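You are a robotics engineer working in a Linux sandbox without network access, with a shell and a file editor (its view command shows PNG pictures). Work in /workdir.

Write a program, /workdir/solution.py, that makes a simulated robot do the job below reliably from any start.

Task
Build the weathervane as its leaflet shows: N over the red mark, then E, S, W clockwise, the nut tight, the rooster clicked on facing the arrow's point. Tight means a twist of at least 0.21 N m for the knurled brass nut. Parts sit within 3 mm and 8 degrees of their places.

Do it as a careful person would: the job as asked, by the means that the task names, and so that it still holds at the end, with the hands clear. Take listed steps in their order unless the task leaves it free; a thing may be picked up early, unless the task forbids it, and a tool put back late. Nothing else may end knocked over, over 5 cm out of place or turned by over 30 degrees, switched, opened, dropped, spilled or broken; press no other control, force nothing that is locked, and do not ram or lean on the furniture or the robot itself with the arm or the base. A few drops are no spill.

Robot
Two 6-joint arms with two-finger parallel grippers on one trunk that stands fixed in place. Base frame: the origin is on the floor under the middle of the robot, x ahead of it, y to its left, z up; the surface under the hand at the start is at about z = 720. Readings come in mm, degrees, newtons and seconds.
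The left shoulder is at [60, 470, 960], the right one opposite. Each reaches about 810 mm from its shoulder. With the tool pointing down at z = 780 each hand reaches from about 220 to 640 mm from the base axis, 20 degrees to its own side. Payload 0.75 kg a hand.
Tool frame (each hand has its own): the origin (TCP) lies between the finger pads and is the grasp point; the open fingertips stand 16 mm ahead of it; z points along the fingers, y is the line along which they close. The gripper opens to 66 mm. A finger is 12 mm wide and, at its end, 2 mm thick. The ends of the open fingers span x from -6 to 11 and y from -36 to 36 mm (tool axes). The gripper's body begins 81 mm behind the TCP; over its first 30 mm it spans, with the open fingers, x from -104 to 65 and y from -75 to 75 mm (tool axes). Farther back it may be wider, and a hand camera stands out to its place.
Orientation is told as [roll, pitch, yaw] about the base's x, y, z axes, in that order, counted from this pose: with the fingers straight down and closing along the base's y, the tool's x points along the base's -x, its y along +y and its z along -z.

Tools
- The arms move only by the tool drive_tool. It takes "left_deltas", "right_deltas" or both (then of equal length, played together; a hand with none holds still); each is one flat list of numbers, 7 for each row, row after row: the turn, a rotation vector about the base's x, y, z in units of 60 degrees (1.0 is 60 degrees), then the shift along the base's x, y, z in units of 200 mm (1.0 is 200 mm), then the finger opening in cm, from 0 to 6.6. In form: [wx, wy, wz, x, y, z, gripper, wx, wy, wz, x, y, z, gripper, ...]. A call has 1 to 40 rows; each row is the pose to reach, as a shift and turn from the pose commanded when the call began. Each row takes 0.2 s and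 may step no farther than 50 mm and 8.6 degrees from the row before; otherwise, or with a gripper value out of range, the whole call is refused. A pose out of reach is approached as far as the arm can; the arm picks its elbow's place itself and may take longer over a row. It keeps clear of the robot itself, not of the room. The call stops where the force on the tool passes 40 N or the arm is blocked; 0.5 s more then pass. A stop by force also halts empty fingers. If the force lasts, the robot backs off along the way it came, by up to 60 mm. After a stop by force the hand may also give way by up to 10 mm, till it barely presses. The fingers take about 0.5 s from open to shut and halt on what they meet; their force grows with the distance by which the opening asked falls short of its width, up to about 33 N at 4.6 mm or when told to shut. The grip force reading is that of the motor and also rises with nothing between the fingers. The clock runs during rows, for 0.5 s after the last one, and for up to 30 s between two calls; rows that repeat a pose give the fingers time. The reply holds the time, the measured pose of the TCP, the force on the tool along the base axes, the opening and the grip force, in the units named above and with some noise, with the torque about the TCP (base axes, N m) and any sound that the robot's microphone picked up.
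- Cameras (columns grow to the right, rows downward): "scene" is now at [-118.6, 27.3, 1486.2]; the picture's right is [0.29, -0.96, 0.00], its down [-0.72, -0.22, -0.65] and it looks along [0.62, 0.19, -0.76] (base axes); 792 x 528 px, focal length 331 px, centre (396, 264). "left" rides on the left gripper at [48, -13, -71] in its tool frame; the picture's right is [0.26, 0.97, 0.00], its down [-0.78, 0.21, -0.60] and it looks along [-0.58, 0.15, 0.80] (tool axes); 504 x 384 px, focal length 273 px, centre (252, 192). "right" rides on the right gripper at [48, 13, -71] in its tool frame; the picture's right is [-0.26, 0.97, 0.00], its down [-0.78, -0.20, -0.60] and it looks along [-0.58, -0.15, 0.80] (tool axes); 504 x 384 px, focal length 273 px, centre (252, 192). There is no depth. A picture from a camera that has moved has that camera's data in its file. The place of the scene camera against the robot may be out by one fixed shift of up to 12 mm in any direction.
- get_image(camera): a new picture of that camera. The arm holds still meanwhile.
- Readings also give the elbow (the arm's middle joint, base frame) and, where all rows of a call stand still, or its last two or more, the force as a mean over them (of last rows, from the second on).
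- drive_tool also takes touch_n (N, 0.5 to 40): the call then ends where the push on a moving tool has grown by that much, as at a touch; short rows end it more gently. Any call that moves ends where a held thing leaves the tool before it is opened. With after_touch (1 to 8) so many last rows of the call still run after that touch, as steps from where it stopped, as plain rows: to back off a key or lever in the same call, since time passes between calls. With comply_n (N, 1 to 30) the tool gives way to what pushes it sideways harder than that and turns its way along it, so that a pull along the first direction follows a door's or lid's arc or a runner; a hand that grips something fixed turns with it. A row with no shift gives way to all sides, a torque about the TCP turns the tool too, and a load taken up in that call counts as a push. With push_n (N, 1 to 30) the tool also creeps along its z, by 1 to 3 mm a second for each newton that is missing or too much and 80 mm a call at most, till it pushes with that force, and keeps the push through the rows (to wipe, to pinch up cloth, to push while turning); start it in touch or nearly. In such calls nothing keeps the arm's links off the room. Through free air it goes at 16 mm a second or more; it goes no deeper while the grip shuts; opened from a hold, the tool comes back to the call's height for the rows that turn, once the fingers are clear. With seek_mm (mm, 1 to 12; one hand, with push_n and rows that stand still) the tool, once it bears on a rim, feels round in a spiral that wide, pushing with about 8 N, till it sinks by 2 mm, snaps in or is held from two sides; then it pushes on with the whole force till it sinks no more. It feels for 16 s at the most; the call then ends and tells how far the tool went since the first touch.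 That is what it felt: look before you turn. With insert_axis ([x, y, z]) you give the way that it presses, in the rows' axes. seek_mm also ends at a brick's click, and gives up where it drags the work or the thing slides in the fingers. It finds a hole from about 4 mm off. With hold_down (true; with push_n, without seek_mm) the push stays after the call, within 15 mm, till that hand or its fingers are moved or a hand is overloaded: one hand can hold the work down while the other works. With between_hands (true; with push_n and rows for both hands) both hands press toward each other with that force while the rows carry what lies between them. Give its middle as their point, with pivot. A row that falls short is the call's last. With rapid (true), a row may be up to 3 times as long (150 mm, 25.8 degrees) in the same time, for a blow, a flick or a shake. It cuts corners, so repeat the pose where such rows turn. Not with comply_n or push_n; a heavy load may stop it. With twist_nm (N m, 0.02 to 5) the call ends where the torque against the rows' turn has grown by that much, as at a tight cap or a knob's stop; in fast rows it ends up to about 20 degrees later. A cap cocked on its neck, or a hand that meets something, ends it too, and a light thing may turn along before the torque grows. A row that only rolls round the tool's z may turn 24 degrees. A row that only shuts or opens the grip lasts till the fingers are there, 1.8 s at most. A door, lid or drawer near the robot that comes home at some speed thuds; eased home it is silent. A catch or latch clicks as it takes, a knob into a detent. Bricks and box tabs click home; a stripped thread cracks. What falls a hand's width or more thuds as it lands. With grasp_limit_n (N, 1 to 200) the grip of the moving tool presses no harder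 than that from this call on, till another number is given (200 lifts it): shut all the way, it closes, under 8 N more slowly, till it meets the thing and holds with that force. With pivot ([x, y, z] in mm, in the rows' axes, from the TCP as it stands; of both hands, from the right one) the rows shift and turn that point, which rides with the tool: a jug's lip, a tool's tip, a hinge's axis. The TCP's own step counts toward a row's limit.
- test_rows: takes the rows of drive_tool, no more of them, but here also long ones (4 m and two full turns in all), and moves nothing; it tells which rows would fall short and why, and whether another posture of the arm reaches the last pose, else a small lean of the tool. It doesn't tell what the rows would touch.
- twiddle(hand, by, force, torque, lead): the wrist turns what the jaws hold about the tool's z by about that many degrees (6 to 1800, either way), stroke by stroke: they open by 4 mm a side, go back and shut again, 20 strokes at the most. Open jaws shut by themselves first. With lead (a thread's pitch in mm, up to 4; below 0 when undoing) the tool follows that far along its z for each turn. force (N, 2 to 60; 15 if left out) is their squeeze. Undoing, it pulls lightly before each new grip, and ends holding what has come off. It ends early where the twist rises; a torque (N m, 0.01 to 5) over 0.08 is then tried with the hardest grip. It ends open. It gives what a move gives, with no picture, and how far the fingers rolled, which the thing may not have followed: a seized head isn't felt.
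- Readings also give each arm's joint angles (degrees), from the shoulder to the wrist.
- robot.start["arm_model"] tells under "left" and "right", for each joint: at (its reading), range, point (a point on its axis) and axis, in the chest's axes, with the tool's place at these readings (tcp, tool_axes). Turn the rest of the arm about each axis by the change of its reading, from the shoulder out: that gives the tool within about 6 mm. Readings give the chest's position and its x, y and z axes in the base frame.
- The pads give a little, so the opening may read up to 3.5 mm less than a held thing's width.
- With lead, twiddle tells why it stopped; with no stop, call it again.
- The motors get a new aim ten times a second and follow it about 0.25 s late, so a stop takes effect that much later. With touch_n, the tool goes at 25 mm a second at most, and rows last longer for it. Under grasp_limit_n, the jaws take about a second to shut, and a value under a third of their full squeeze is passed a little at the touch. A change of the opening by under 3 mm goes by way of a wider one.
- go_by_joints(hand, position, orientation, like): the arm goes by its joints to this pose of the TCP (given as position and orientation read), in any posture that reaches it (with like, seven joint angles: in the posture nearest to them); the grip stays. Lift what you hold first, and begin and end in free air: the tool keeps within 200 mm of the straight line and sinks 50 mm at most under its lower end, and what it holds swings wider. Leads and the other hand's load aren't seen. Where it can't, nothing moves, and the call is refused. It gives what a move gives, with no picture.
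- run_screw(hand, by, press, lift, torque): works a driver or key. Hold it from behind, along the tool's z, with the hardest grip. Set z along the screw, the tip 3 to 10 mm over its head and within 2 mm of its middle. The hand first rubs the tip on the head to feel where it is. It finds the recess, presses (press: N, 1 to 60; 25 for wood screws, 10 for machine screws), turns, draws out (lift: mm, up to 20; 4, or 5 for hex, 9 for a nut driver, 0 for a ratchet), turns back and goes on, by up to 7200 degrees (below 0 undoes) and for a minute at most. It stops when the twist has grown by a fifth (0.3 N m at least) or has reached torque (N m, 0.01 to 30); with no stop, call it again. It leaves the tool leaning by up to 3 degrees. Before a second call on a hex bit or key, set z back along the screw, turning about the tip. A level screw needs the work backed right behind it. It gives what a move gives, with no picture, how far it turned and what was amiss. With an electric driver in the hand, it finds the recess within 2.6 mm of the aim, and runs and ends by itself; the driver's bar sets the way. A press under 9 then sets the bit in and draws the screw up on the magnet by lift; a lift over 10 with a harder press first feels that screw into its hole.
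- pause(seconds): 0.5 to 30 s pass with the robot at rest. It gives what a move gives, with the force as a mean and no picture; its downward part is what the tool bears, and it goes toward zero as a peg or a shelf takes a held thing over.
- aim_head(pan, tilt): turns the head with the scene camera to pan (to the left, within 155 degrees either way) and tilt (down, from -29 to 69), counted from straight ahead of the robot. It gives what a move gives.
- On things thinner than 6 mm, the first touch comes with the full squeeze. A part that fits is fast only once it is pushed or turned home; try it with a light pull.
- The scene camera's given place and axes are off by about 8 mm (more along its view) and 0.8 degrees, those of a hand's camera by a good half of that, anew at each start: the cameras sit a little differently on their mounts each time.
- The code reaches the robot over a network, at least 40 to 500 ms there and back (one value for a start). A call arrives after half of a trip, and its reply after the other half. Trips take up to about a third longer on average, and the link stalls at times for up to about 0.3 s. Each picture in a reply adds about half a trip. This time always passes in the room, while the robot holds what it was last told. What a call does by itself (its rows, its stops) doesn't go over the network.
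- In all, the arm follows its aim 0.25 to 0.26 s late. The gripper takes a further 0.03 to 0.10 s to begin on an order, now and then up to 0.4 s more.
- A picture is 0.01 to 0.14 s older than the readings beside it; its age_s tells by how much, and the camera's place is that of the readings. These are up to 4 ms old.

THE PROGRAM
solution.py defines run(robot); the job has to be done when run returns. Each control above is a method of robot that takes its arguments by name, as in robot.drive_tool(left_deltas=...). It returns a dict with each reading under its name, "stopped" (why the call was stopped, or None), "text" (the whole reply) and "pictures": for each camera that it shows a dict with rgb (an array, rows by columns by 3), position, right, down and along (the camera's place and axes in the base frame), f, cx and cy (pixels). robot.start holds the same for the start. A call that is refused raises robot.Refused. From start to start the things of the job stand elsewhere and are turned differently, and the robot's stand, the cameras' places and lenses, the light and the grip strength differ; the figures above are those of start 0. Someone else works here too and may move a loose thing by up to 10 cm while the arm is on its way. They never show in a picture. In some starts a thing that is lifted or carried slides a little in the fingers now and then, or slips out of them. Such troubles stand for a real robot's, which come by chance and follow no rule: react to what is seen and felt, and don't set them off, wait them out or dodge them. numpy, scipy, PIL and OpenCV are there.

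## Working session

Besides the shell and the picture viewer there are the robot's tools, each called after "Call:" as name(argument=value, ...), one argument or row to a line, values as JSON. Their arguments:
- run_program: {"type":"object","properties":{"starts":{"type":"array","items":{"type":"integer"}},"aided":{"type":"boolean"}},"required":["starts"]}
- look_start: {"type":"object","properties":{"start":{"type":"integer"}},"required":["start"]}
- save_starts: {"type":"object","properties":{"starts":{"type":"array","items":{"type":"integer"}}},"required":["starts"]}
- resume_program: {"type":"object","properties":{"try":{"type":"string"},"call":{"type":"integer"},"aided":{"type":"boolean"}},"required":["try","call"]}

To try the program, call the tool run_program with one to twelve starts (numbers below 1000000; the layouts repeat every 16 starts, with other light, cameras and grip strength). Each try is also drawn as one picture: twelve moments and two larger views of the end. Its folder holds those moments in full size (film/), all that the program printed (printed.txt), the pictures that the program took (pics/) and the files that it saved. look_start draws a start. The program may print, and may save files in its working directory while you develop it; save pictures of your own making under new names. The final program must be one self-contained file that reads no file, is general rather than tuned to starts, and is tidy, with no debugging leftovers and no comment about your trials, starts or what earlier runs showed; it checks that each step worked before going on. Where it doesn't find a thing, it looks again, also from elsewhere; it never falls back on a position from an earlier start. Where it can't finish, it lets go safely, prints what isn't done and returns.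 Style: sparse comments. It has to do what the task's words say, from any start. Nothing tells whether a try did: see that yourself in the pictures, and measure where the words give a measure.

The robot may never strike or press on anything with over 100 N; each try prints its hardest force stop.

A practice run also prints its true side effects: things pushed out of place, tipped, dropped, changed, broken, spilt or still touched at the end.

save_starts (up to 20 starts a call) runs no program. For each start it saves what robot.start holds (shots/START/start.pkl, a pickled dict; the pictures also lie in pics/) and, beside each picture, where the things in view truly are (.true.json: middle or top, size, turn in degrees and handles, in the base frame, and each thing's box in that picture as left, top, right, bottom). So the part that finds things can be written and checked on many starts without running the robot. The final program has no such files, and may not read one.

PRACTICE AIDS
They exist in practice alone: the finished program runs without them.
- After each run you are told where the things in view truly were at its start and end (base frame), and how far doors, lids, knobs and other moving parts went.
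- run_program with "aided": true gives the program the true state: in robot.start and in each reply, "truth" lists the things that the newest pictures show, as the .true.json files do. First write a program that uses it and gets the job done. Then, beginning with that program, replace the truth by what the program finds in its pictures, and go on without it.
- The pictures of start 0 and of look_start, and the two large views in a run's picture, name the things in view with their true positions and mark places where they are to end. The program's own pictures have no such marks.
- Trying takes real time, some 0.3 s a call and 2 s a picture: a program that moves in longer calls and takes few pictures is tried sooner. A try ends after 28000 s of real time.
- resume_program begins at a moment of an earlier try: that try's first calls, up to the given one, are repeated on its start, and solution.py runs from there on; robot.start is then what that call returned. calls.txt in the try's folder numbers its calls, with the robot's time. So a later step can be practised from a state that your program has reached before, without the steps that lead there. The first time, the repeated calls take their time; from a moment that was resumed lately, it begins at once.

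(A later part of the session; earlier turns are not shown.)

```bash
cd /workdir/dev; cat p4_belief.py p5_arm.py p6_rig.py
```

```text
# ---------------------------------------------------------------- kinematics

SIDES = {"left": 1, "right": -1}
LOW = np.array([-173.0, -100, 28, -173, -100, -173])
HIGH = np.array([173.0, 70, 140, 173, 123, 173])
RESERVE = np.array([3, 2, 4, 3, 3, 3])
UPPER, FOREARM, HAND = (59.55, 0, 300), 300.0, 199.75
FLANGE = shift(HAND, 0, 0) @ ry(90)
AXES = (2, 1, 1, 0, 1, 0)


def links(q):
    """The frame behind each joint, and the tool's, seen from the shoulder."""
    frames = [rz(q[0])]
    for step in (ry(q[1]), shift(*UPPER) @ ry(q[2] - 90), shift(FOREARM, 0, 0) @ rx(q[3]), ry(q[4]), rx(q[5]), FLANGE):
        frames.append(frames[-1] @ step)
    return frames


def joint_rates(frames):
    axes = np.array([T[:3, k] for T, k in zip(frames, AXES)])
    return np.r_[np.cross([T[:3, 3] for T in frames[:6]], axes).T, axes.T] * DEG


def joints_for(tools):
    """Elbow-up joint angles for tool poses seen from the shoulder; NaN where out of reach."""
    x, y, z = np.moveaxis(tools[..., :3, 3] - HAND * tools[..., :3, 2], -1, 0)
    upper, slant = np.hypot(UPPER[0], UPPER[2]), np.arctan2(UPPER[0], UPPER[2])
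    cosine = (x * x + y * y + z * z - upper ** 2 - FOREARM ** 2) / (2 * upper * FOREARM)
    bend, turn = np.arccos(np.where(np.abs(cosine) < 1, cosine, np.nan)), np.arctan2(y, x)
    lift = np.arctan2(np.hypot(x, y), z) - np.arctan2(FOREARM * np.sin(bend), upper + FOREARM * cosine)
    c, s, up, out = (v[..., None] for v in (np.cos(turn), np.sin(turn), np.cos(lift + bend), np.sin(lift + bend)))
    X, Y, Z = np.moveaxis(tools[..., :3, :3], -2, 0)
    radial, across = c * X + s * Y, c * Y - s * X
    ahead, above = out * radial + up * Z, out * Z - up * radial
    wrist = np.arctan2(across[..., 2], -above[..., 2]), np.arccos(np.clip(ahead[..., 2], -1, 1)), np.arctan2(ahead[..., 1], -ahead[..., 0])
    return np.degrees(np.stack([turn, lift - slant, bend + slant, *wrist], -1))


def strain(q):
    """How awkward postures are: stretched out, near the wrist's dead point or near a limit."""
    under = ((-999, -999, 45, -110, 35, -125) - q) / (1, 1, 13, 40, 12, 25)
    over = (q - (999, 999, 128, 110, 105, 125)) / (1, 1, 12, 40, 10, 25)
    allowed = ((q > LOW + RESERVE) & (q < HIGH - RESERVE)).all(-1)
    return np.where(allowed, (np.maximum(np.maximum(under, over), 0) ** 2).sum(-1), np.inf)


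def pointing(bearing, tilt=0.0, roll=0.0):
    """Fingers down, then tilted toward the bearing."""
    return rz(bearing) @ ry(-tilt) @ rz(roll) @ ry(180)


def backed(tool, distance):
    return tool @ shift(0, 0, -distance)


def raised(pose, height):
    return shift(0, 0, height) @ pose


# ---------------------------------------------------------------- what is known, and how well

class Belief:
    """A Kalman filter over the errors of the arms, of the cameras and of all the parts' poses."""

    def __init__(self):
        self.nodes = []
        self.covariance = np.zeros((0, 0))

    def add(self, node, covariance):
        n = len(self.covariance)
        self.covariance = np.pad(self.covariance, (0, 6))
        self.covariance[n:, n:] = covariance
        self.nodes.append(node)
        return slice(n, n + 6)

    def between(self, viewer, node):
        """The node's pose in the viewer's frame, and its rates under the state's errors."""
        pose = node.pose()
        if viewer is None:
            return pose, adjoint(inv(pose)) @ node.rates()
        return inv(viewer.pose()) @ pose, adjoint(inv(pose)) @ (node.rates() - viewer.rates())

    def predict(self, viewer, node):
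        pose, H = self.between(viewer, node)
        return pose, H @ self.covariance @ H.T + 1e-9 * np.eye(6)

    def absorb(self, H, information, pull):
        across = self.covariance @ H.T
        gain = across @ np.linalg.inv(np.eye(len(H)) + information @ H @ across)
        self.covariance = self.covariance - gain @ information @ across.T
        self.covariance = (self.covariance + self.covariance.T) / 2
        step = gain @ pull
        for node in self.nodes:
            node.correct(step[node.slot])

    def observe(self, viewer, node, fit, noise):
        """Takes in a fit that was made with this belief, widened by the noise, as its prior."""
        pose, H = self.between(viewer, node)
        prior = H @ self.covariance @ H.T + noise
        offset = untwist(inv(pose) @ fit.pose)
        soften = np.linalg.inv(np.eye(6) + fit.information @ noise)
        self.absorb(H, soften @ fit.information, soften @ (fit.information @ offset + np.linalg.solve(prior, offset)))

    def expect(self, viewer, node, pose, covariance):
        """Takes in that the node stands at this pose in the viewer's frame."""
        now, H = self.between(viewer, node)
        information = np.linalg.inv(covariance)
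        self.absorb(H, information, information @ untwist(inv(now) @ pose))


class Node:
    """A frame whose pose in its parent (None: the room) is uncertain."""

    def __init__(self, belief, parent, local, covariance):
        self.belief, self.parent, self.local = belief, parent, local
        self.slot = belief.add(self, covariance)

    def pose(self):
        return self.local if self.parent is None else self.parent.pose() @ self.local

    def own_rates(self):
        return adjoint(self.pose())

    def rates(self):
        J = np.zeros((6, len(self.belief.covariance))) if self.parent is None else self.parent.rates()
        J[:, self.slot] = self.own_rates()
        return J

    def correct(self, step):
        self.local = self.local @ twist(step)

    def loosen(self, covariance):
        self.belief.covariance[self.slot, self.slot] += covariance

    def fade(self, kept, covariance):
        self.belief.covariance[self.slot] *= kept
        self.belief.covariance[:, self.slot] *= kept
        self.loosen((1 - kept ** 2) * covariance)

    def put(self, parent, local, covariance):
        self.parent, self.local = parent, local
        self.fade(0.0, covariance)

    def attach(self, parent):
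        self.local, H = self.belief.between(parent, self)
        self.parent = parent
        P = self.belief.covariance
        P[self.slot] = H @ P
        P[:, self.slot] = P @ H.T

    def rides(self, other):
        return self.parent is other or (self.parent is not None and self.parent.rides(other))


class Joints(Node):
    """An arm's six joints, whose readings are off by fixed angles."""

    def __init__(self, belief, parent):
        super().__init__(belief, parent, np.eye(4), np.diag(np.array([0.8, 0.8, 0.8, 2.6, 2.6, 2.6]) ** 2))
        self.offsets = np.zeros(6)
        self.read(np.zeros(6))

    def read(self, q):
        self.q = q
        self.frames = links(q + self.offsets)
        self.local = self.frames[-1]

    def own_rates(self):
        return adjoint(self.parent.pose()) @ joint_rates(self.frames)

    def correct(self, step):
        self.offsets = self.offsets + step
        self.read(self.q)


# ---------------------------------------------------------------- one arm

OPEN = 66.0
FLEX = spread(0.45, 0.45, 0.12, 0.12)
FRICTION = np.array([0.17, 1.1, 0.42, 0.13, 0.22, 0.2])
SOFTNESS = np.array([0.0, 0.2, 0.09, 0.4, 0.2, 0.0])
MASSES = ((1, 0.79, (20, 0, 207)), (2, 0.32, (105, 0, 0)), (3, 0.41, (-50, 0, 0)), (4, 0.12, (46, 0, 0)), (5, 0.6, (100, 0, 10)))


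class Trouble(Exception):
    """A step didn't work out."""


def sag(q):
    """How far the arm's own weight bends each joint, in degrees."""
    frames = links(q)
    rates, torque = joint_rates(frames) / DEG, np.zeros(6)
    for link, mass, centre in MASSES:
        x, y, _ = apply(frames[link], centre)
        torque[:link + 1] -= (mass * 9.81e-3 * (rates[2] + rates[3] * y - rates[4] * x))[:link + 1]
    return SOFTNESS * torque


class Arm:
    def __init__(self, rig, side):
        self.rig, self.side, self.sign = rig, side, SIDES[side]
        self.mirror = np.array([-1, 1, 1, -1, 1, -1]) if side == "left" else np.ones(6)
        self.origin = shift(60, 470 * self.sign, 960)
        start = rig.robot.start
        self.mount = inv(self.reading(start)) @ camera_pose(start["pictures"][side])
        self.stand = Node(rig.belief, rig.trunk, self.origin, spread(3, 2, 0.3, 0.1))
        self.joints = Joints(rig.belief, self.stand)
        self.flange = Node(rig.belief, self.joints, np.eye(4), spread(1, 1, 0.25, 0.25))
        self.tool = Node(rig.belief, self.flange, np.eye(4), FLEX)
        self.camera = Node(rig.belief, self.tool, self.mount, spread(3, 4.5, 0.5, 0.5))
        self.home = np.array([-20.0 * self.sign, -25, 100, 0, 85, -20.0 * self.sign])
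        self.asked = self.opening = self.gripped = OPEN
        self.way, self.bias, self.band = np.zeros(6), np.zeros(6), FRICTION.copy()
        self.aim = self.wanted = self.held = self.plan = self.stopped = None
        self.overlap, self.difference = 0.05 * np.eye(6), np.zeros((6, 2))
        self.note(start)

    def reading(self, reply):
        roll, pitch, yaw = reply[self.side + "_orientation"]
        return shift(*reply[self.side + "_position"]) @ rz(yaw) @ ry(pitch) @ rx(roll) @ ry(180)

    def note(self, reply):
        self.reply, self.opening = reply, reply[self.side + "_opening"]
        read = self.reading(reply)
        way, turn = (np.c_[np.eye(3), read[:3, :3]] @ np.linalg.solve(self.overlap, self.difference)).T
        told = frame(read[:3, 3] + way, rot(turn) @ read[:3, :3])
        self.note_pose(told, np.delete(reply[self.side + "_joint angles"], 2) * self.mirror, 0.05)

    def note_picture(self, view):
        """Takes the pose from a picture's data, and learns how the readings differ from that."""
        told, read = view.told @ inv(self.mount), self.reading(self.reply)
        rates = np.c_[np.eye(3), read[:3, :3]]
        self.overlap += rates.T @ rates
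        self.difference += rates.T @ np.c_[(told - read)[:3, 3], rotvec(told @ inv(read))]
        self.note_pose(told, self.q, 0.3)

    def note_pose(self, told, q, doubt):
        """Joint angles from the tool's pose, which is read more finely than they are."""
        weights = np.array([1, 1, 1, 1500, 1500, 1500]) / 0.05
        guess = q
        for _ in range(2):
            frames = links(q)
            A = adjoint(inv(frames[-1])) @ joint_rates(frames) * weights[:, None]
            miss = untwist(inv(self.origin @ frames[-1]) @ told) * weights
            q = q + np.linalg.solve(A.T @ A + np.eye(6) / doubt ** 2, A.T @ miss + (guess - q) / doubt ** 2)
        self.tool.fade(np.exp(-np.linalg.norm(q - self.joints.q) / 25), FLEX)
        self.joints.read(q)

    @property
    def q(self):
        return self.joints.q

    def frames(self, q):
        """Where the links and the tool truly are at these readings."""
        stand = self.stand.pose()
        frames = [stand @ T for T in links(q + self.joints.offsets)]
        return frames[:6] + [frames[6] @ self.flange.local @ self.tool.local]

    def solve(self, tools):
        """The joint readings at which the tool truly has these poses; NaN where out of reach."""
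        q = joints_for(inv(self.stand.pose()) @ np.asarray(tools) @ inv(self.flange.local @ self.tool.local)) - self.joints.offsets
        return np.where(((q > LOW) & (q < HIGH)).all(-1, keepdims=True), q, np.nan)

    def line(self, poses, step):
        """Joint angles along straight lines through the poses, or None if the arm can't keep to them."""
        tools = [poses[0]]
        for a, b in zip(poses, poses[1:]):
            distance, angle = apart(a, b)
            tools += blend(a, b, int(max(distance / step, angle / 4)) + 1)
        path = self.solve(tools)
        return path if (np.abs(np.diff(path, axis=0)) < 8 + step).all() else None

    def skin(self, frames, opening):
        fingers = [FINGER_SKIN[s] + (0, s * opening / 2, 0) for s in (-1, 1)]
        return np.r_[apply(frames[6], np.concatenate(fingers + [BODY_SKIN[self.sign]])), apply(frames[2], LIMB_SKIN)]

    def solids(self, q=None):
        frames = self.frames(self.q if q is None else q)
        fingers = [(shapes[s], frames[6] @ shift(0, s * self.opening / 2, 0)) for shapes in (FINGERS, KNUCKLES) for s in (-1, 1)]
        return fingers + [(HOUSING, frames[6]), (LIMB, frames[2])]

    def anchor(self):
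        """Commands the present pose outright, so that the commanded pose is known again."""
        self.aim = self.origin @ links(self.q - sag(self.q))[-1]
        angles = Rotation.from_matrix((self.aim @ ry(180))[:3, :3]).as_euler("xyz", degrees=True)
        self.way[:], self.bias[:], self.wanted = 0, 0, self.q
        try:
            self.rig.call("go_by_joints", hand=self.side, position=self.aim[:3, 3].tolist(), orientation=angles.tolist(),
                          like=[float(a) for a in self.reply[self.side + "_joint angles"]])
        except Trouble:
            self.aim = self.reading(self.reply)

    def send(self, aims, **options):
        for k in range(0, len(aims), 40):
            rows = [np.r_[rotvec(T @ inv(self.aim)) / DEG / 60, (T - self.aim)[:3, 3] / 200, self.asked / 10] for T in aims[k:k + 40]]
            reply = self.rig.call("drive_tool", **{self.side + "_deltas": np.ravel(rows).tolist()}, **options)
            self.aim, self.stopped = aims[k + len(rows) - 1], reply["stopped"]
            short = self.stopped or "out of reach" in reply["text"]
            if short:
                self.anchor()
            self.check_hold()
            if short:
                return False
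        return True

    def check_hold(self):
        if self.held and self.opening < self.gripped - max(2.5, 0.25 * self.gripped):
            part, self.held = self.held, None
            part.lose()
            raise Trouble("the %s slipped out of the %s hand" % (part.name, self.side))

    def follow(self, path, free=True, hold=1, **options):
        """Drives through joint angles, commanding beyond them by each joint's sag and friction."""
        aims, q = [self.aim], self.q if free else self.wanted
        for goal in path:
            self.way = np.clip(self.way + (goal - q) / 0.06, -1, 1)
            self.bias *= np.exp(-np.linalg.norm(goal - q) / 60)
            aim = self.origin @ links(goal - sag(goal) - self.bias + self.band * self.way)[-1]
            distance, angle = apart(aims[-1], aim)
            aims += blend(aims[-1], aim, int(max(distance / 48, angle / 8.3)) + 1)
            q = goal
        self.wanted = q
        if not self.send(aims[1:] + aims[-1:] * hold, **options):
            return False
        if free:
            miss = np.clip(self.q - q, -0.6, 0.6)
            self.bias += 0.5 * miss
            self.band = np.clip(self.band - 0.12 * miss * self.way, 0.7 * FRICTION, 1.4 * FRICTION)
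        return True

    def swing(self, waypoints):
        path = [self.q]
        for q in waypoints:
            tools = [links(p)[-1] for p in np.linspace(path[-1], q, 7)]
            count = 6 * max(max(d / 32, a / 7) for d, a in map(apart, tools, tools[1:]))
            count = max(count, abs(q[2] - path[-1][2]) / 2.5 * (min(q[2], path[-1][2]) < 42))
            path += [*np.linspace(path[-1], q, int(max(count, np.abs(q - path[-1]).max() / 9)) + 2)[1:], q]
        return self.follow(path[1:-1])

    def slide(self, *poses, step=8.0, free=True):
        path = self.line([self.frames(self.q if free else self.wanted)[6], *poses], step)
        return path is not None and self.follow(path[1:], free)

    def settle(self, tool, point=(0, 0, 0), level=0.4, upright=1.5, tries=5):
        """Brings a point of the tool's frame to its place, mainly by the joints that stick least."""
        tolerance = np.array([level, level, upright, 1.0 * DEG, 1.0 * DEG, 1.0 * DEG])
        effort = np.array([1.0, 0.12, 0.2, 0.5, 1.0, 1.0])
        for _ in range(tries):
            frames = self.frames(self.q)
            here = apply(frames[6], point)
            miss = np.r_[apply(tool, point) - here, rotvec(tool @ inv(frames[6]))] / tolerance
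            if max(np.hypot(*miss[:2]), np.abs(miss[2:]).max()) < 1:
                return True
            A, ease = adjoint(shift(*-here)) @ joint_rates(frames) / tolerance[:, None], effort
            damping = 0.35 / max(1, abs(miss[2]) / 2) ** 2 * np.eye(6)
            for _ in range(3):
                step = ease * np.linalg.solve((A * ease).T @ (A * ease) + damping, (A * ease).T @ miss)
                ease = np.where((step * self.way < 0) & (FRICTION > 0.4), 0.3 * effort, ease)
            step[1:3] *= np.abs(step[1:3]) > np.where(step * self.way < 0, 0.15, 0.03)[1:3]
            self.way[1:3] *= np.where(step[1:3], 1, 0.6)
            if np.abs(step).max() > 12 or not self.follow([self.q + step], hold=4):
                break
        return False

    def press(self, force, **options):
        """Lets the robot push the tool straight down by feel; rows that stand still keep it at that."""
        rows = [0, 0, 0, 0, 0, 0, self.asked / 10] * 2
        reply = self.rig.call("drive_tool", **{self.side + "_deltas": rows}, push_n=force, insert_axis=[0, 0, -1], **options)
        self.anchor()
        self.check_hold()

    def relax(self):
        """Stops pushing: commands the pose at which the arm now stands."""
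        self.way[:] = 0
        self.follow([self.q])

    def grip(self, opening):
        self.asked = float(np.clip(opening, 0, OPEN))
        self.send([self.aim] * 2)


# ---------------------------------------------------------------- both arms among the parts

SURE, CLEAR = 0.42, 0.6
FIT_NOISE, ROUGH_NOISE = spread(0.15, 0.2, 0.2, 0.2), spread(0.8, 0.8, 0.6, 1.5)
SIGHT = unit((0.0, 0.25, 1.0))
LOOKOUTS = np.array([pointing(bearing, tilt, roll) for bearing in range(0, 360, 15) for tilt in range(0, 76, 15)
                     for roll in ((0, 180, 90, -90) if tilt else (0,))])
SWEEP = np.array([1, 1, 0.8, 0.4, 0.4, 0.2])
DETOURS = ((50, 0, 0), (110, 0, 0), (0, 50, 0), (0, 120, 0), (0, 220, 30), (70, 90, 0), (0, 30, 90), (0, 150, 120))


class Part(Node):
    def __init__(self, belief, name):
        super().__init__(belief, None, np.eye(4), np.zeros((6, 6)))
        self.name, self.shape = name, SHAPES[name]
        self.known = self.built = self.lost = False

    def set(self, parent, local, covariance):
        self.put(parent, local, covariance)
        self.known = True

    def lose(self):
        self.attach(None)
        self.known, self.built, self.lost = False, False, True


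class Room:
    """What one arm has to keep clear of, as things stand now or in a scene (poses by name)."""

    def __init__(self, rig, arm, scene=None, others=(None,)):
        self.arm = arm
        things = [(UNSEEN, rig.parts["board"].pose(), 0)] if rig.searching else []
        scene = scene or {p.name: p.pose() for p in rig.known() if not p.rides(arm.tool)}
        things += [(SHAPES[name], pose, 0) for name, pose in scene.items()]
        things += [(TRUNK_PLATE, np.eye(4), 5), (CLUTTER, scene["board"], 0)]
        things += [(shape, pose, 15) for q in others for shape, pose in rig.other(arm).solids(q)]
        self.things = [(shape, inv(pose), extra) for shape, pose, extra in things]
        corners = [(apply(pose, shape.corners), extra) for shape, pose, extra in things]
        self.low = np.array([c.min(0) - extra for c, extra in corners])
        self.high = np.array([c.max(0) + extra for c, extra in corners])

    def gap(self, points, limit):
        low, high = points.min(0), points.max(0)
        limit = min(limit, low[2] - TABLE)
        for k in np.flatnonzero(((low < self.high + limit) & (high > self.low - limit)).all(1)):
            shape, back, extra = self.things[k]
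            limit = shape.gap(apply(back, points), limit + extra) - extra
        return limit

    def arm_gap(self, q, opening, limit, load=None):
        frames = self.arm.frames(q)
        limit = self.gap(self.arm.skin(frames, opening), limit)
        return limit if load is None else self.gap(apply(frames[6], load), limit)

    def route(self, goal, margin):
        """Postures by way of which the arm gets to the goal with the margin kept, or None."""
        arm = self.arm
        load = None if arm.held is None else apply(arm.held.local, arm.held.shape.points[::3])
        opening = max(arm.opening, arm.asked)
        ends = [(arm.frames(q)[6], self.arm_gap(q, opening, margin + 2, load)) for q in (arm.q, goal)]

        def clear(q):
            tool = arm.frames(q)[6]
            need = min(margin, *(gap - 2 + margin / 150 * apart(tool, end)[0] for end, gap in ends))
            return self.arm_gap(q, opening, need, load) > need - 0.01

        stops = [arm.q, goal, arm.home]
        for q, (tool, _) in zip(stops[:2], ends):
            inward = unit((arm.origin - tool)[:3, 3] * (1, 1, 0))
            stops += [q - lift * np.eye(6)[1] for lift in (8, 18, 30, 45)]
            stops += list(arm.solve([shift(*inward * home) @ raised(backed(tool, back), up) for back, up, home in DETOURS]))
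        stops = np.array(stops[:2] + [q for q in stops[2:] if strain(q) < np.inf])
        lengths = np.linalg.norm((stops[:, None] - stops) * SWEEP, axis=2)
        costs, passed = lengths + 6, set()
        while True:
            before, chain = dijkstra(costs, indices=0, return_predecessors=True)[1], [1]
            while chain[-1] > 0:
                chain.append(before[chain[-1]])
            if chain[-1] < 0:
                return None
            for a, b in set(zip(chain, chain[1:])) - passed:
                way = np.linspace(stops[a], stops[b], int(lengths[a, b] / 2.5) + 3)
                if not all(clear(q) for k in (2, 0, 1, 3) for q in way[k::4]):
                    costs[a, b] = costs[b, a] = np.inf
                    break
                passed.add((a, b))
            else:
                return list(stops[chain[-2::-1]])


class Rig:
    def __init__(self, robot):
        self.robot, self.belief = robot, Belief()
        self.trunk = Node(self.belief, None, np.eye(4), spread(0.01, 5, 0.3, 0.01))
        self.arms = [Arm(self, side) for side in SIDES]
        self.parts = {name: Part(self.belief, name) for name in SHAPES}
        self.searching, self.heard = False, ""

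    def call(self, name, **arguments):
        try:
            reply = getattr(self.robot, name)(**arguments)
        except self.robot.Refused as refusal:
            raise Trouble("%s was refused: %s" % (name, refusal)) from None
        self.heard += " ".join(line for line in reply["text"].splitlines() if line.startswith("heard"))
        for arm in self.arms:
            arm.note(reply)
        return reply

    def other(self, arm):
        return self.arms[arm is self.arms[0]]

    def known(self):
        return [part for part in self.parts.values() if part.known]

    def scene(self):
        return {part.name: part.pose() for part in self.known()}

    def covers(self, camera, *but):
        back = inv(camera)
        things = [(p.shape, p.pose(), 0.0 if p.name == "board" else 0.6) for p in self.known() if p not in but]
        things += [(shape, pose, 1.2) for arm in self.arms for shape, pose in arm.solids()]
        return [(shape, back @ pose, margin) for shape, pose, margin in things]

    def snap(self, arm):
        view = View(self.robot.get_image(camera=arm.side)["pictures"][arm.side])
        arm.note_picture(view)
        return view

    def fit(self, camera, view, part, least=SURE, share=0.0, doubt=None, shape=None, noise=FIT_NOISE, but=()):
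        """Fits a part (or a shape in its frame) near where it is expected, and believes a good enough fit.

        If it fits much better when the doubt is added, it has shifted by that much.
        """
        shape = shape or part.shape
        centred = adjoint(shift(*shape.points.mean(0)))
        noise = centred @ noise @ centred.T
        prior, covariance = self.belief.predict(camera, part)
        covers = self.covers(camera.pose(), part, *but)
        found = measure(view, shape, prior, covariance + noise, covers)
        if found is None or found.trace.share < share:
            return None
        if doubt is not None and found.score < 0.8:
            far = measure(view, shape, prior, covariance + noise + doubt, covers)
            if far and far.score > max(found.score + 0.07, 0.5) and far.trace.length > 0.7 * found.trace.length:
                part.loosen(doubt)
                found = far
        if found.score > least:
            self.belief.observe(camera, part, found, noise)
        return found

    def stack(self):
        """The names of the parts that are on the base and can hardly move against it."""
        return tuple(name for name in STACK if self.parts[name].built and name != "nut")

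    def fit_vane(self, camera, view, least=0.5, share=0.3, doubt=None):
        """Fits the base together with its stack, which is hard to mistake even from far off."""
        return self.fit(camera, view, self.parts["base"], least, share, doubt, assembly(self.stack()), ROUGH_NOISE,
                        [self.parts[name] for name in self.stack()])

    def fit_fingers(self, arm, view):
        fingers = Shape([FINGERS[s].solids[0] + (0, s * arm.opening / 2, 0) for s in (-1, 1)],
                        [(WINDOWS[s] + (0, s * arm.opening / 2, 0), (0, -s, 0)) for s in (-1, 1)], 1.0)
        prior, covariance = self.belief.predict(arm.camera, arm.tool)
        found = measure(view, fingers, prior, covariance + 4 * FIT_NOISE)
        if found and found.score > 0.5:
            self.belief.observe(arm.camera, arm.tool, found, 4 * FIT_NOISE)
        return found

    def travel(self, arm, goal):
        """Swings the arm to a posture, around whatever stands in the way."""
        if np.isnan(goal).any():
            raise Trouble("the %s arm can't reach there" % arm.side)
        for _ in range(3):
            room = Room(self, arm)
            way = room.route(goal, 30) or room.route(goal, 15) or room.route(goal, 5)
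            if way is None:
                raise Trouble("the %s arm has no clear way" % arm.side)
            if arm.swing(way):
                return
            if arm.stopped:
                break
        raise Trouble("the %s arm was stopped on its way" % arm.side)

    def park(self, arm):
        if np.abs(arm.q - arm.home).max() > 5:
            self.travel(arm, arm.home)

    def viewpoints(self, arm, points, distances, wish, but=(), others=(None,)):
        """Postures from which the hand's camera sees the points, best first; wish rates lines of sight."""
        room, mount = Room(self, arm, others=others), arm.camera.local
        sights = np.tile(LOOKOUTS[:, :3, :3] @ mount[:3, :3] @ SIGHT, (len(distances), 1))
        rank = np.repeat(np.arange(len(distances)), len(LOOKOUTS))
        eyes = np.mean(points, 0) - np.array(distances)[rank, None] * sights
        tools = np.tile(LOOKOUTS, (len(distances), 1, 1))
        tools[:, :3, 3] = eyes - tools[:, :3, :3] @ mount[:3, 3]
        postures = arm.solve(tools)
        costs = 0.4 * strain(postures) + wish(sights) + 0.7 * rank + np.nan_to_num(np.abs(postures - arm.q).max(1)) / 150
        things = [(p.shape, inv(p.pose())) for p in self.known() if p not in but]
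        things += [(shape, inv(pose)) for shape, pose in self.other(arm).solids()]
        checked = np.zeros(len(costs), bool)
        while np.isfinite(costs.min()):
            k = costs.argmin()
            if checked[k]:
                costs[k] = np.inf
                yield postures[k]
            elif room.arm_gap(postures[k], OPEN, 22) < 22:
                costs[k] = np.inf
            else:
                hidden = np.any([shape.hides(apply(back, eyes[k]), apply(back, points), -0.3) for shape, back in things], 0)
                costs[k], checked[k] = costs[k] + 6 * hidden.mean(), True

    def face(self, arm, *arguments, **options):
        """Brings the hand's camera to the best viewpoint that it can get to."""
        arm.asked = OPEN
        for q in islice(self.viewpoints(arm, *arguments, **options), 4):
            way = Room(self, arm).route(q, 25)
            if way:
                return arm.swing(way)
        return False
```

```bash
cd /workdir/dev; cat p7_plan.py
```

```text
# ---------------------------------------------------------------- choosing grips and places

PAD = np.array([2.5, 0.0, 9.0])
FLIP, ACROSS, QUARTERS, ROUND = (0, 180), (90, 270), (0, 90, 180, 270), tuple(range(0, 360, 15))
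HOLDS = {
    # where the pads go (x, z), the part's width there, its turns against the hand, a cost
    "base": [(0, 47, 7.8, QUARTERS, 0), (0, 65, 7.8, QUARTERS, 1.5)],
    "cupola": [(0, 34, 56, QUARTERS, 0)],
    "roof": [(0, 30, 22, QUARTERS, 0)],
    "large ball": [(0, 16, 36, ROUND, 0)],
    "cross": [(0, 16.5, 24, QUARTERS, 0)],
    "small ball": [(0, 12, 27, ROUND, 0)],
    "nut": [(0, 11, 27.5, ROUND, 0)],
    "N": [(0, 37, 5, FLIP, 0), (0, 41, 27, ACROSS, 3)],
    "E": [(0, 37, 5, FLIP, 0), (0, 47, 24.4, ACROSS, 3)],
    "S": [(0, 37, 5, FLIP, 0), (0, 43, 26, ACROSS, 4)],
    "W": [(0, 37, 5, FLIP, 0), (0, 49, 37.4, ACROSS, 3)],
    "arrow": [(0, 13, 18, (0, 15, -15, 30, -30, 180, 165, 195, 150, 210), 0), (0, 32.5, 5.5, ROUND, 4)]
             + [(x, 19, 5, FLIP, 2 + abs(x) / 25) for x in (-50, -25, 25, 50, 72)],
    "rooster": [(0, 48, 6.5, FLIP, 0), (0, 58, 6.5, FLIP, 1.5)],
}
# for parts that lie flat: the height and width at which the fingertips take them, and half their thickness
FLAT_HOLDS = {"arrow": (8, 17.7, 8.85), "rooster": (11, 15.7, 7.85)} | dict.fromkeys(LETTERS, (15.5, 27.8, 2.35))
TUMBLES = {"cupola": (90,), "roof": (129, 180), "large ball": (50, 90), "small ball": (50, 90), "cross": (180,),
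           "nut": (50, 90, 180)} | dict.fromkeys(FLAT_HOLDS, (90, -90))
SYMMETRY = {name: HOLDS[name][0][3] for name in ("cupola", "roof", "large ball", "cross", "small ball", "nut", "W")} | {"block": FLIP}
STACK = {"cupola": 20, "roof": 72, "large ball": 106, "cross": 134, "small ball": 150, "nut": 170}
NUT_LOOSE, ARROW_SEAT, ROOSTER_SEAT, PIN, TAB = 176.0, 188.0, 23.0, 11.0, 12.0
SLOTS = {name: rz(turn) @ shift(SLOT_RADIUS, 0, 16 - TAB) @ rz(facing)
         for name, turn, facing in zip(LETTERS, (-90, 180, 90, 0), (180, 180, 0, 0))}
ORDER = [*STACK, *LETTERS, "arrow", "rooster"]
BULK = {"base": [(57, 57, 0, 20), (4, 4, 0, 205)], "cupola": [(28, 28, 20, 72)], "roof": [(36, 36, 72, 85), (18, 18, 85, 106)],
        "large ball": [(17, 17, 106, 134)], "cross": [(77, 7, 134, 150)], "W": [(83, 3, 150, 188)]}
RELAY = 6.0


def alike(name, pose):
    """The poses in which the part looks the same as in this one."""
    return pose @ np.array([rz(turn) for turn in SYMMETRY.get(name, (0,))])


def needs(name):
    """The parts that have to be on before this one."""
    return list(STACK) if name in LETTERS else ORDER[:ORDER.index(name)]


def place(name):
    """Where the leaflet shows a part, seen from the base."""
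    if name in LETTERS:
        return raised(SLOTS[name], STACK["cross"])
    return shift(0, 0, STACK.get(name, ARROW_SEAT + ROOSTER_SEAT * (name == "rooster")))


@cache
def assembly(names):
    """The base with these parts in their places, as one shape."""
    solids = [apply(place(name), solid) for name in names for solid in SHAPES[name].solids]
    return Shape(UNMARKED.solids + solids, step=2.0) if names else UNMARKED


def attitudes(name, tilts, step):
    """Poses in which the part rests on the plane z = 0, tipped over by each of the tilts and turned in steps."""
    shape, turns, poses = SHAPES[name], SYMMETRY.get(name), []
    for tilt in tilts:
        middle, corners = apply(rx(tilt), shape.middle), apply(rx(tilt), shape.corners)
        rest = shift(*-middle[:2] * bool(tilt), -corners[:, 2].min()) @ rx(tilt)
        poses += [rz(yaw) @ rest for yaw in np.arange(0, turns[1] if turns and tilt % 180 == 0 else 360, step)]
    return poses


def seat(name, scene):
    """Where a part has to go, given how the part that carries it stands."""
    if name in LETTERS:
        return scene["cross"] @ rz(90 * round(wrap(heading(scene["base"]) - heading(scene["cross"])) / 90)) @ SLOTS[name]
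    return raised(scene["arrow"], ROOSTER_SEAT) if name == "rooster" else scene["base"] @ place(name)


def gates(name):
    """The heights over its place at which a part meets something that it has to slip onto or into."""
    if name in LETTERS or name == "rooster":
        return [PIN if name == "rooster" else TAB]
    height = place(name)[2, 3]
    return [top - height for top in (ROD_TOP, LEDGE) if top > height]


def foreseen(scene, site, name):
    """The scene with the base on the site and everything mounted that comes before this part."""
    return {**scene, "base": site, **{done: site @ place(done) for done in ORDER[:ORDER.index(name)]}}


def over_nut(base, height, turn=0.0):
    """The tool's pose that holds the nut from above with its bottom at this height."""
    return base @ raised(rz(turn), height + 11 + PAD[2]) @ ry(180)


class Plan:
    """One way to take a part and bring it to a goal; grip is the tool's pose in the part's frame."""

    def __init__(self, arm, grip, width, goal):
        self.arm, self.grip, self.width, self.goal = arm, grip, width, goal
        self.opening = min(OPEN, width + 13)


@cache
def grips_for(name):
    """All the tool poses in which the part can be held, with their widths and costs."""
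    rows = []
    for x, z, width, turns, cost in HOLDS[name]:
        fingers = np.concatenate([FINGER_SKIN[s] + (0, s * (width / 2 + 0.8), 0) for s in (-1, 1)])
        for turn, tilt in product(turns, range(-80, 81, 5)):
            inset = 12 * np.sign(tilt) * (name == "cupola")
            grip = shift(x, 0, z) @ rz(turn) @ shift(-inset, 0, 0) @ pointing(0, tilt) @ shift(*-PAD)
            if SHAPES[name].gap(apply(grip, fingers), 1) > 0:
                rows.append((grip, width, cost + (tilt / 40) ** 2 + 0.3 * (tilt < 0)))
    for turn, tilt in product(ACROSS if name in FLAT_HOLDS else (), [*range(-90, -44, 5), *range(45, 91, 5)]):
        z, width, half = FLAT_HOLDS[name]
        grip = shift(0, 0, z) @ rz(turn) @ pointing(0, tilt) @ shift(*-PAD)
        side = np.sign(grip[1, 2])
        beyond = (side * apply(grip, FINGERS[1].corners)[:, 1]).max() - half + 1.3
        rows.append((shift(0, -side * max(beyond, 0), 0) @ grip, width, 9 + ((90 - abs(tilt)) / 30) ** 2))
    return [np.array(column) for column in zip(*rows)]


def awkward(arm, tools, rise=30):
    lowest = (tools[..., 2, :3] @ HOUSING.solids[0][1].T).min(-1) + tools[..., 2, 3]
    return np.where(lowest > TABLE, strain(arm.solve([tools, backed(tools, 45), raised(tools, rise)])).max(0), np.inf)


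class Planner:
    """Searches arms, grips and goals for the least awkward way that is in reach and clear."""

    def __init__(self, rig, name, scene, rise=30):
        self.arms, self.name, self.start, self.rise, self.memo = rig.arms, name, scene[name], rise, {}
        rest = {other: pose for other, pose in scene.items() if other != name}
        self.rooms = {arm: Room(rig, arm, rest, others=()) for arm in rig.arms}
        self.grips, self.widths, self.costs = grips_for(name)

    def tight(self, arm, tools, opening, part_pose=None):
        """A cost for how closely the hand passes things along a line of tool poses."""
        path = arm.line(tools, 16)
        if path is None:
            return np.inf
        gap, room, count = 14, self.rooms[arm], 2 * len(FINGER_SKIN[1])
        for q in path:
            points = arm.skin(arm.frames(q), opening)
            gap = min(gap, room.gap(points[count:], gap + 2) - 2)
            gap = min(gap, 4 * room.gap(points[:count], 4)) if gap >= 3 else gap
            if part_pose is not None and gap >= 3:
                points, shape = apply(inv(part_pose), points), SHAPES[self.name]
                gap = min(gap, shape.gap(points[count:], gap), 8 * shape.gap(points[:count], 2))
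            if gap < 3:
                return np.inf
        return ((14 - gap) / 6) ** 2 + 0.3 * strain(path).max()

    def end_cost(self, plan, taking):
        """A cost for coming to the part with open fingers and lifting it, or for lowering it and leaving."""
        pose, rise = (self.start, 30) if taking else (plan.goal, self.rise)
        arm, tool = plan.arm, pose @ plan.grip
        key = arm, plan.width, (tool[:3].round(2) + 0.0).tobytes()
        if key not in self.memo:
            cost = self.tight(arm, [tool, backed(tool, 45)], plan.opening, pose)
            self.memo[key] = cost if cost == np.inf else cost + self.tight(arm, [tool, raised(tool, rise)], plan.width)
        return self.memo[key]

    def best(self, goals, most=30.0, extra=0.0):
        """The cheapest plan to any of the goals (poses of the part), or None."""
        costs = np.array([self.costs + awkward(arm, self.start @ self.grips) + awkward(arm, goals[:, None] @ self.grips, self.rise)
                          for arm in self.arms])
        costs += np.reshape(extra, (-1, 1))
        stage = np.zeros(costs.shape, int)
        while costs.min() < most:
            a, g, k = np.unravel_index(costs.argmin(), costs.shape)
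            plan = Plan(self.arms[a], self.grips[k], self.widths[k], goals[g])
            if stage[a, g, k] == 2:
                plan.cost = costs[a, g, k]
                return plan
            entries = (a, g, k) if stage[a, g, k] else (a, slice(None), k)
            costs[entries] += self.end_cost(plan, not stage[a, g, k]) - 0.3
            stage[entries] += 1
        return None


def mounting(rig, name, scene, most=30.0):
    """The arrow may go on pointing any way, as it can be turned on its pin afterwards."""
    planner, goal = Planner(rig, name, scene, gates(name)[0] + 20), seat(name, scene)
    if name == "arrow":
        return planner.best(np.array([goal @ rz(turn) for turn in ROUND]), most, 3.5 * np.sign(ROUND))
    return planner.best(alike(name, goal), most)


def crowding(name, points):
    """A cost for a hand's points, seen from the base, coming near what is mounted before this part."""
    before = ORDER[:ORDER.index(name)] + ["base"]
    x, y, z = np.abs(points[..., 0]), np.abs(points[..., 1]), points[..., 2]
    far, near = np.maximum(x, y), np.minimum(x, y)
    gap = np.min([np.maximum(np.maximum(far - a, near - b), np.maximum(low - z, z - high)).min(-1, initial=99)
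                  for part in BULK if part in before for a, b, low, high in BULK[part]], 0)
    return np.where(gap < 4, np.inf, (np.maximum(16 - gap, 0) / 6) ** 2)


def outlook(rig, name, scene, sites):
    """For each site of the base, roughly what it would cost to mount the part from where it lies."""
    planner = Planner(rig, name, {other: pose for other, pose in scene.items() if other not in ["base"] + ORDER[:ORDER.index(name)]})
    seats, backs, least = alike(name, place(name)), np.linalg.inv(sites), np.full(len(sites), np.inf)
    seats = seats[::len(seats) // 6 or 1]
    for arm in rig.arms:
        hand = np.concatenate([BODY_SKIN[arm.sign][::3], *(FINGER_SKIN[s][::8] + (0, 12 * s, 0) for s in (-1, 1))])
        hand = np.r_[hand, hand - (0, 0, 45)]
        costs = planner.costs + awkward(arm, planner.start @ planner.grips)
        picks = np.argsort(costs)[:(costs < (14 if name in LETTERS else RELAY)).sum()]
        for k in picks[::len(picks) // 20 or 1]:
            grip = planner.grips[k]
            cost = costs[k] + planner.end_cost(Plan(arm, grip, planner.widths[k], None), True)
            cost += crowding(name, apply(seats[0] @ grip, hand[:len(hand) // 2])) if name in LETTERS else 0
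            if cost < np.inf:
                cost = cost + awkward(arm, sites[:, None] @ seats @ grip, gates(name)[0] + 20).min(1)
                better, points = cost < least, apply(planner.start @ grip, hand)
                points = points[points[:, 2] < sites[0, 2, 3] + ROD_TOP + 15]
                cost = cost[better] + crowding(name, points @ backs[better, :3, :3].swapaxes(1, 2) + backs[better, None, :3, 3])
                least[better] = np.minimum(least[better], cost)
    return least


def board_spots(board, xs, ys):
    return apply(board, [(x, y, BOARD_TOP) for x in xs for y in ys])


def holder_points(board):
    return apply(board, np.concatenate([rect(28, 16, 21, x, y) for x, y in HOLDERS]))


def slab_gap(start, site, points):
    """How near the base's slab comes to the points while it slides to the site."""
    return min(np.abs(apply(inv(pose), points)[:, :2]).max(1).min() for pose in blend(start, site, 8)) - 57


def in_the_way(scene, site, name):
    points, base = apply(scene[name], SHAPES[name].points[::6]), scene["base"]
    return site is not base and slab_gap(base, site, points) < min(15, slab_gap(base, base, points) - 1)


def rate_sites(rig, scene):
    """Poses that the base can be slid to, and roughly what the job would cost there."""
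    base, board = scene["base"], scene["board"]
    loose = [name for name in ORDER if name in scene]
    spots = np.array([frame(p, base[:3, :3]) for p in [base[:3, 3], *board_spots(board, range(-180, 181, 20), range(-80, 81, 20))]])
    reach = np.min([strain(arm.solve(over_nut(spots, NUT_LOOSE + 35, turn))) for arm in rig.arms for turn in QUARTERS], 0)
    sites, costs = [], []
    for k, turn in product(np.flatnonzero(reach < 1.5), range(-60, 61, 15)):
        site = spots[k] @ rz(turn) if k or turn else base
        edge = (np.abs(apply(inv(board) @ site, rect(114, 114, 0))[:, :2]) - (270, 140)).max()
        if site is base or (edge < 12 and slab_gap(base, site, holder_points(board)) > 15):
            near = [name for name in loose if apart(scene[name], blend(base, site, 2)[0])[0] < 110 + SHAPES[name].radius + apart(base, site)[0] / 2]
            moved = [name for name in near if in_the_way(scene, site, name)]
            if len(moved) < 3:
                sites.append((site, moved))
                costs.append(3 * reach[k] + apart(base, site)[0] / 100 + abs(turn) / 90 + 2 * (site is not base))
    for name in set(loose) - {"arrow"} if sites else ():
        direct = np.minimum(outlook(rig, name, scene, np.array([site for site, _ in sites])), 30 if name in LETTERS else RELAY + 2)
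        costs += np.where([name in moved for _, moved in sites], RELAY + 2, direct)
    return [site for site, _ in sites], np.array(costs)


def free_poses(name, scene, site, tilts=(0,)):
    """Poses on the board in which the part would rest clear of everything, with their costs."""
    shape, rests = SHAPES[name], attitudes(name, tilts, 15 if SYMMETRY.get(name) is QUARTERS and not any(tilts) else 30)
    others = [apply(pose, SHAPES[other].points[::5]) for other, pose in scene.items() if other not in (name, "board")]
    others += [holder_points(scene["board"])] + [apply(pose, SHAPES["base"].points[::12]) for pose in blend(scene["base"], site, 4)]
    tree = cKDTree(np.concatenate(others)[:, :2])
    poses = np.array([frame(p) @ rest for p in board_spots(scene["board"], range(-225, 226, 25), range(-100, 101, 25)) for rest in rests])
    outline = shape.points[::len(shape.points) // 40]
    gaps = tree.query(outline @ poses[:, :2, :3].swapaxes(1, 2) + poses[:, None, :2, 3])[0].min(1)
    distances = np.linalg.norm(poses[:, :2, 3] - site[:2, 3], axis=1)
    fine = (gaps > 20) & (distances > 100)
    return poses[fine], (np.maximum(50 - gaps, 0) / 20)[fine] ** 2 + (np.maximum(180 - distances, 0) / 35)[fine] ** 2


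def holder_poses(board):
    return np.array([board @ shift(x, y, BOARD_TOP) @ rz(turn) for x, y in HOLDERS for turn in FLIP])


def resting_places(name, scene, site, lying):
    """Where the part can be put upright (a letter: in a free holder), or also lying, with the costs."""
    tilts = [0] * (name not in LETTERS) + [tilt for tilt in TUMBLES[name] if lying and tilt not in (50, 180)]
    poses, costs = free_poses(name, scene, site, tilts) if tilts else (np.zeros((0, 4, 4)), np.zeros(0))
    holders = [pose for pose in holder_poses(scene["board"])
               if name in LETTERS and all(apart(pose, scene[other])[0] > 20 for other in scene if other != name)]
    return np.r_[poses, np.reshape(holders, (-1, 4, 4))], np.r_[costs + 8 * (poses[:, 2, 2] < 0.9), np.zeros(len(holders))]


def putting_down(rig, arm, scene):
    """A plan that puts down what the hand holds, or None."""
    name, grip = arm.held.name, inv(arm.held.local)
    poses, costs = resting_places(name, scene, scene["base"], False)
    poses, planner = alike(name, poses[:, None]).reshape(-1, 4, 4), Planner(rig, name, scene)
    costs = np.repeat(costs, len(SYMMETRY.get(name, (0,)))) + awkward(arm, poses @ grip)
    plans = [Plan(arm, grip, arm.plan.width, poses[k]) for k in np.argsort(costs)[:200:1 + len(costs) // 500] if costs[k] < np.inf]
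    return next((plan for plan in plans if planner.end_cost(plan, False) < np.inf), None)


def staging(rig, name, scene, site):
    """A plan that sets the part down on a spot from which it can be mounted on the site, or None."""
    lying, planner = lean(scene[name]) > 25, Planner(rig, name, scene)
    poses, costs = resting_places(name, scene, site, lying)
    grips, _, prices = (column[::5 if SYMMETRY.get(name) is ROUND else 2] for column in grips_for(name))
    first, second = [], []
    for arm in rig.arms:
        there = np.reshape([prices + awkward(arm, pose @ grips) for pose in poses], (-1, len(grips)))
        leaving = awkward(arm, alike(name, scene[name])[:, None] @ grips).min(0)
        arriving = awkward(arm, alike(name, site @ place(name))[:, None] @ grips, gates(name)[0] + 20).min(0)
        first.append((there + leaving).min(1))
        second.append((there + arriving).min(1))
    costs += np.min(first, 0) + 1.5 * np.min(second, 0)
    for _ in range(14 if len(poses) else 0):
        if costs.min() < np.inf:
            pose = poses[costs.argmin()]
            plan = planner.best(alike(name, pose), 16 + 20 * lying)
            if plan and mounting(rig, name, {**foreseen(scene, site, name), name: pose}, 30 if lying or name in LETTERS else RELAY):
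                return plan
            similar = (poses[:, :3, :3] * pose[:3, :3]).sum((1, 2)) > 2.6
            costs += 4 * similar * (np.linalg.norm(poses[:, :2, 3] - pose[:2, 3], axis=1) < 40)
    return None


def shoving(rig, name, scene, goal):
    """A plan that slides or turns a part to the goal without lifting it, or None."""
    plan = Planner(rig, name, scene, 10).best(goal[None])
    poses = [scene[name], *blend(scene[name], goal, 6)]
    return plan if plan and plan.arm.line([pose @ plan.grip for pose in poses], 16) is not None else None


def easiest_letter(rig, names, scene):
    plans = [(mounting(rig, name, scene), name) for name in names]
    return min(plans, key=lambda option: option[0].cost if option[0] else np.inf)


def rehearse(rig, scene, site):
    """What building on the site would cost, and which parts would first have to be set elsewhere."""
    scene, relays = dict(scene), []
    cleared = {name: pose for name, pose in scene.items() if name not in ORDER or not in_the_way(scene, site, name)}
    if site is not scene["base"] and not shoving(rig, "base", cleared, site):
        return 2000, []
    cost, ahead, letters = 0.0, foreseen(scene, site, "N"), [name for name in LETTERS if name in scene]
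    while letters:
        plan, name = easiest_letter(rig, letters, ahead)
        if plan is None:
            return 1000 + 100 * len(letters), []
        cost, ahead[name] = cost + plan.cost + 3 * max(0, plan.cost - RELAY), plan.goal
        letters.remove(name)
    for name in [name for name in ORDER if name in scene and name not in LETTERS]:
        blocking = in_the_way(scene, site, name)
        plan = None if blocking else mounting(rig, name, foreseen(scene, site, name), 16)
        relay = staging(rig, name, scene, site) if plan is None or plan.cost > RELAY + 3 or lean(scene[name]) > 25 else None
        if relay:
            scene[name] = relay.goal
            relays.append(name)
        cost += RELAY + 2 if relay else plan.cost if plan else 2000 if blocking else 100
    return cost, relays


def choose_site(rig, scene):
    """Where on the board to build, so that the arms can do every step, and which parts to move first."""
    (sites, costs), tried = rate_sites(rig, scene), []
    while len(tried) < min(len(sites), 14) and (len(tried) < 2 or min(tried)[0] > 45 + 3 * len(tried)):
        k = costs.argmin()
        cost, relays = rehearse(rig, scene, sites[k])
        tried.append((cost + 2 * (sites[k] is not scene["base"]), k, relays))
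        costs += [8 * math.exp(-(d / 35) ** 2 - (a / 25) ** 2) for d, a in (apart(sites[k], site) for site in sites)]
    cost, k, relays = min(tried, default=(np.inf, None, []))
    return (sites[k], relays) if cost < 2000 else (scene["base"], [])
```

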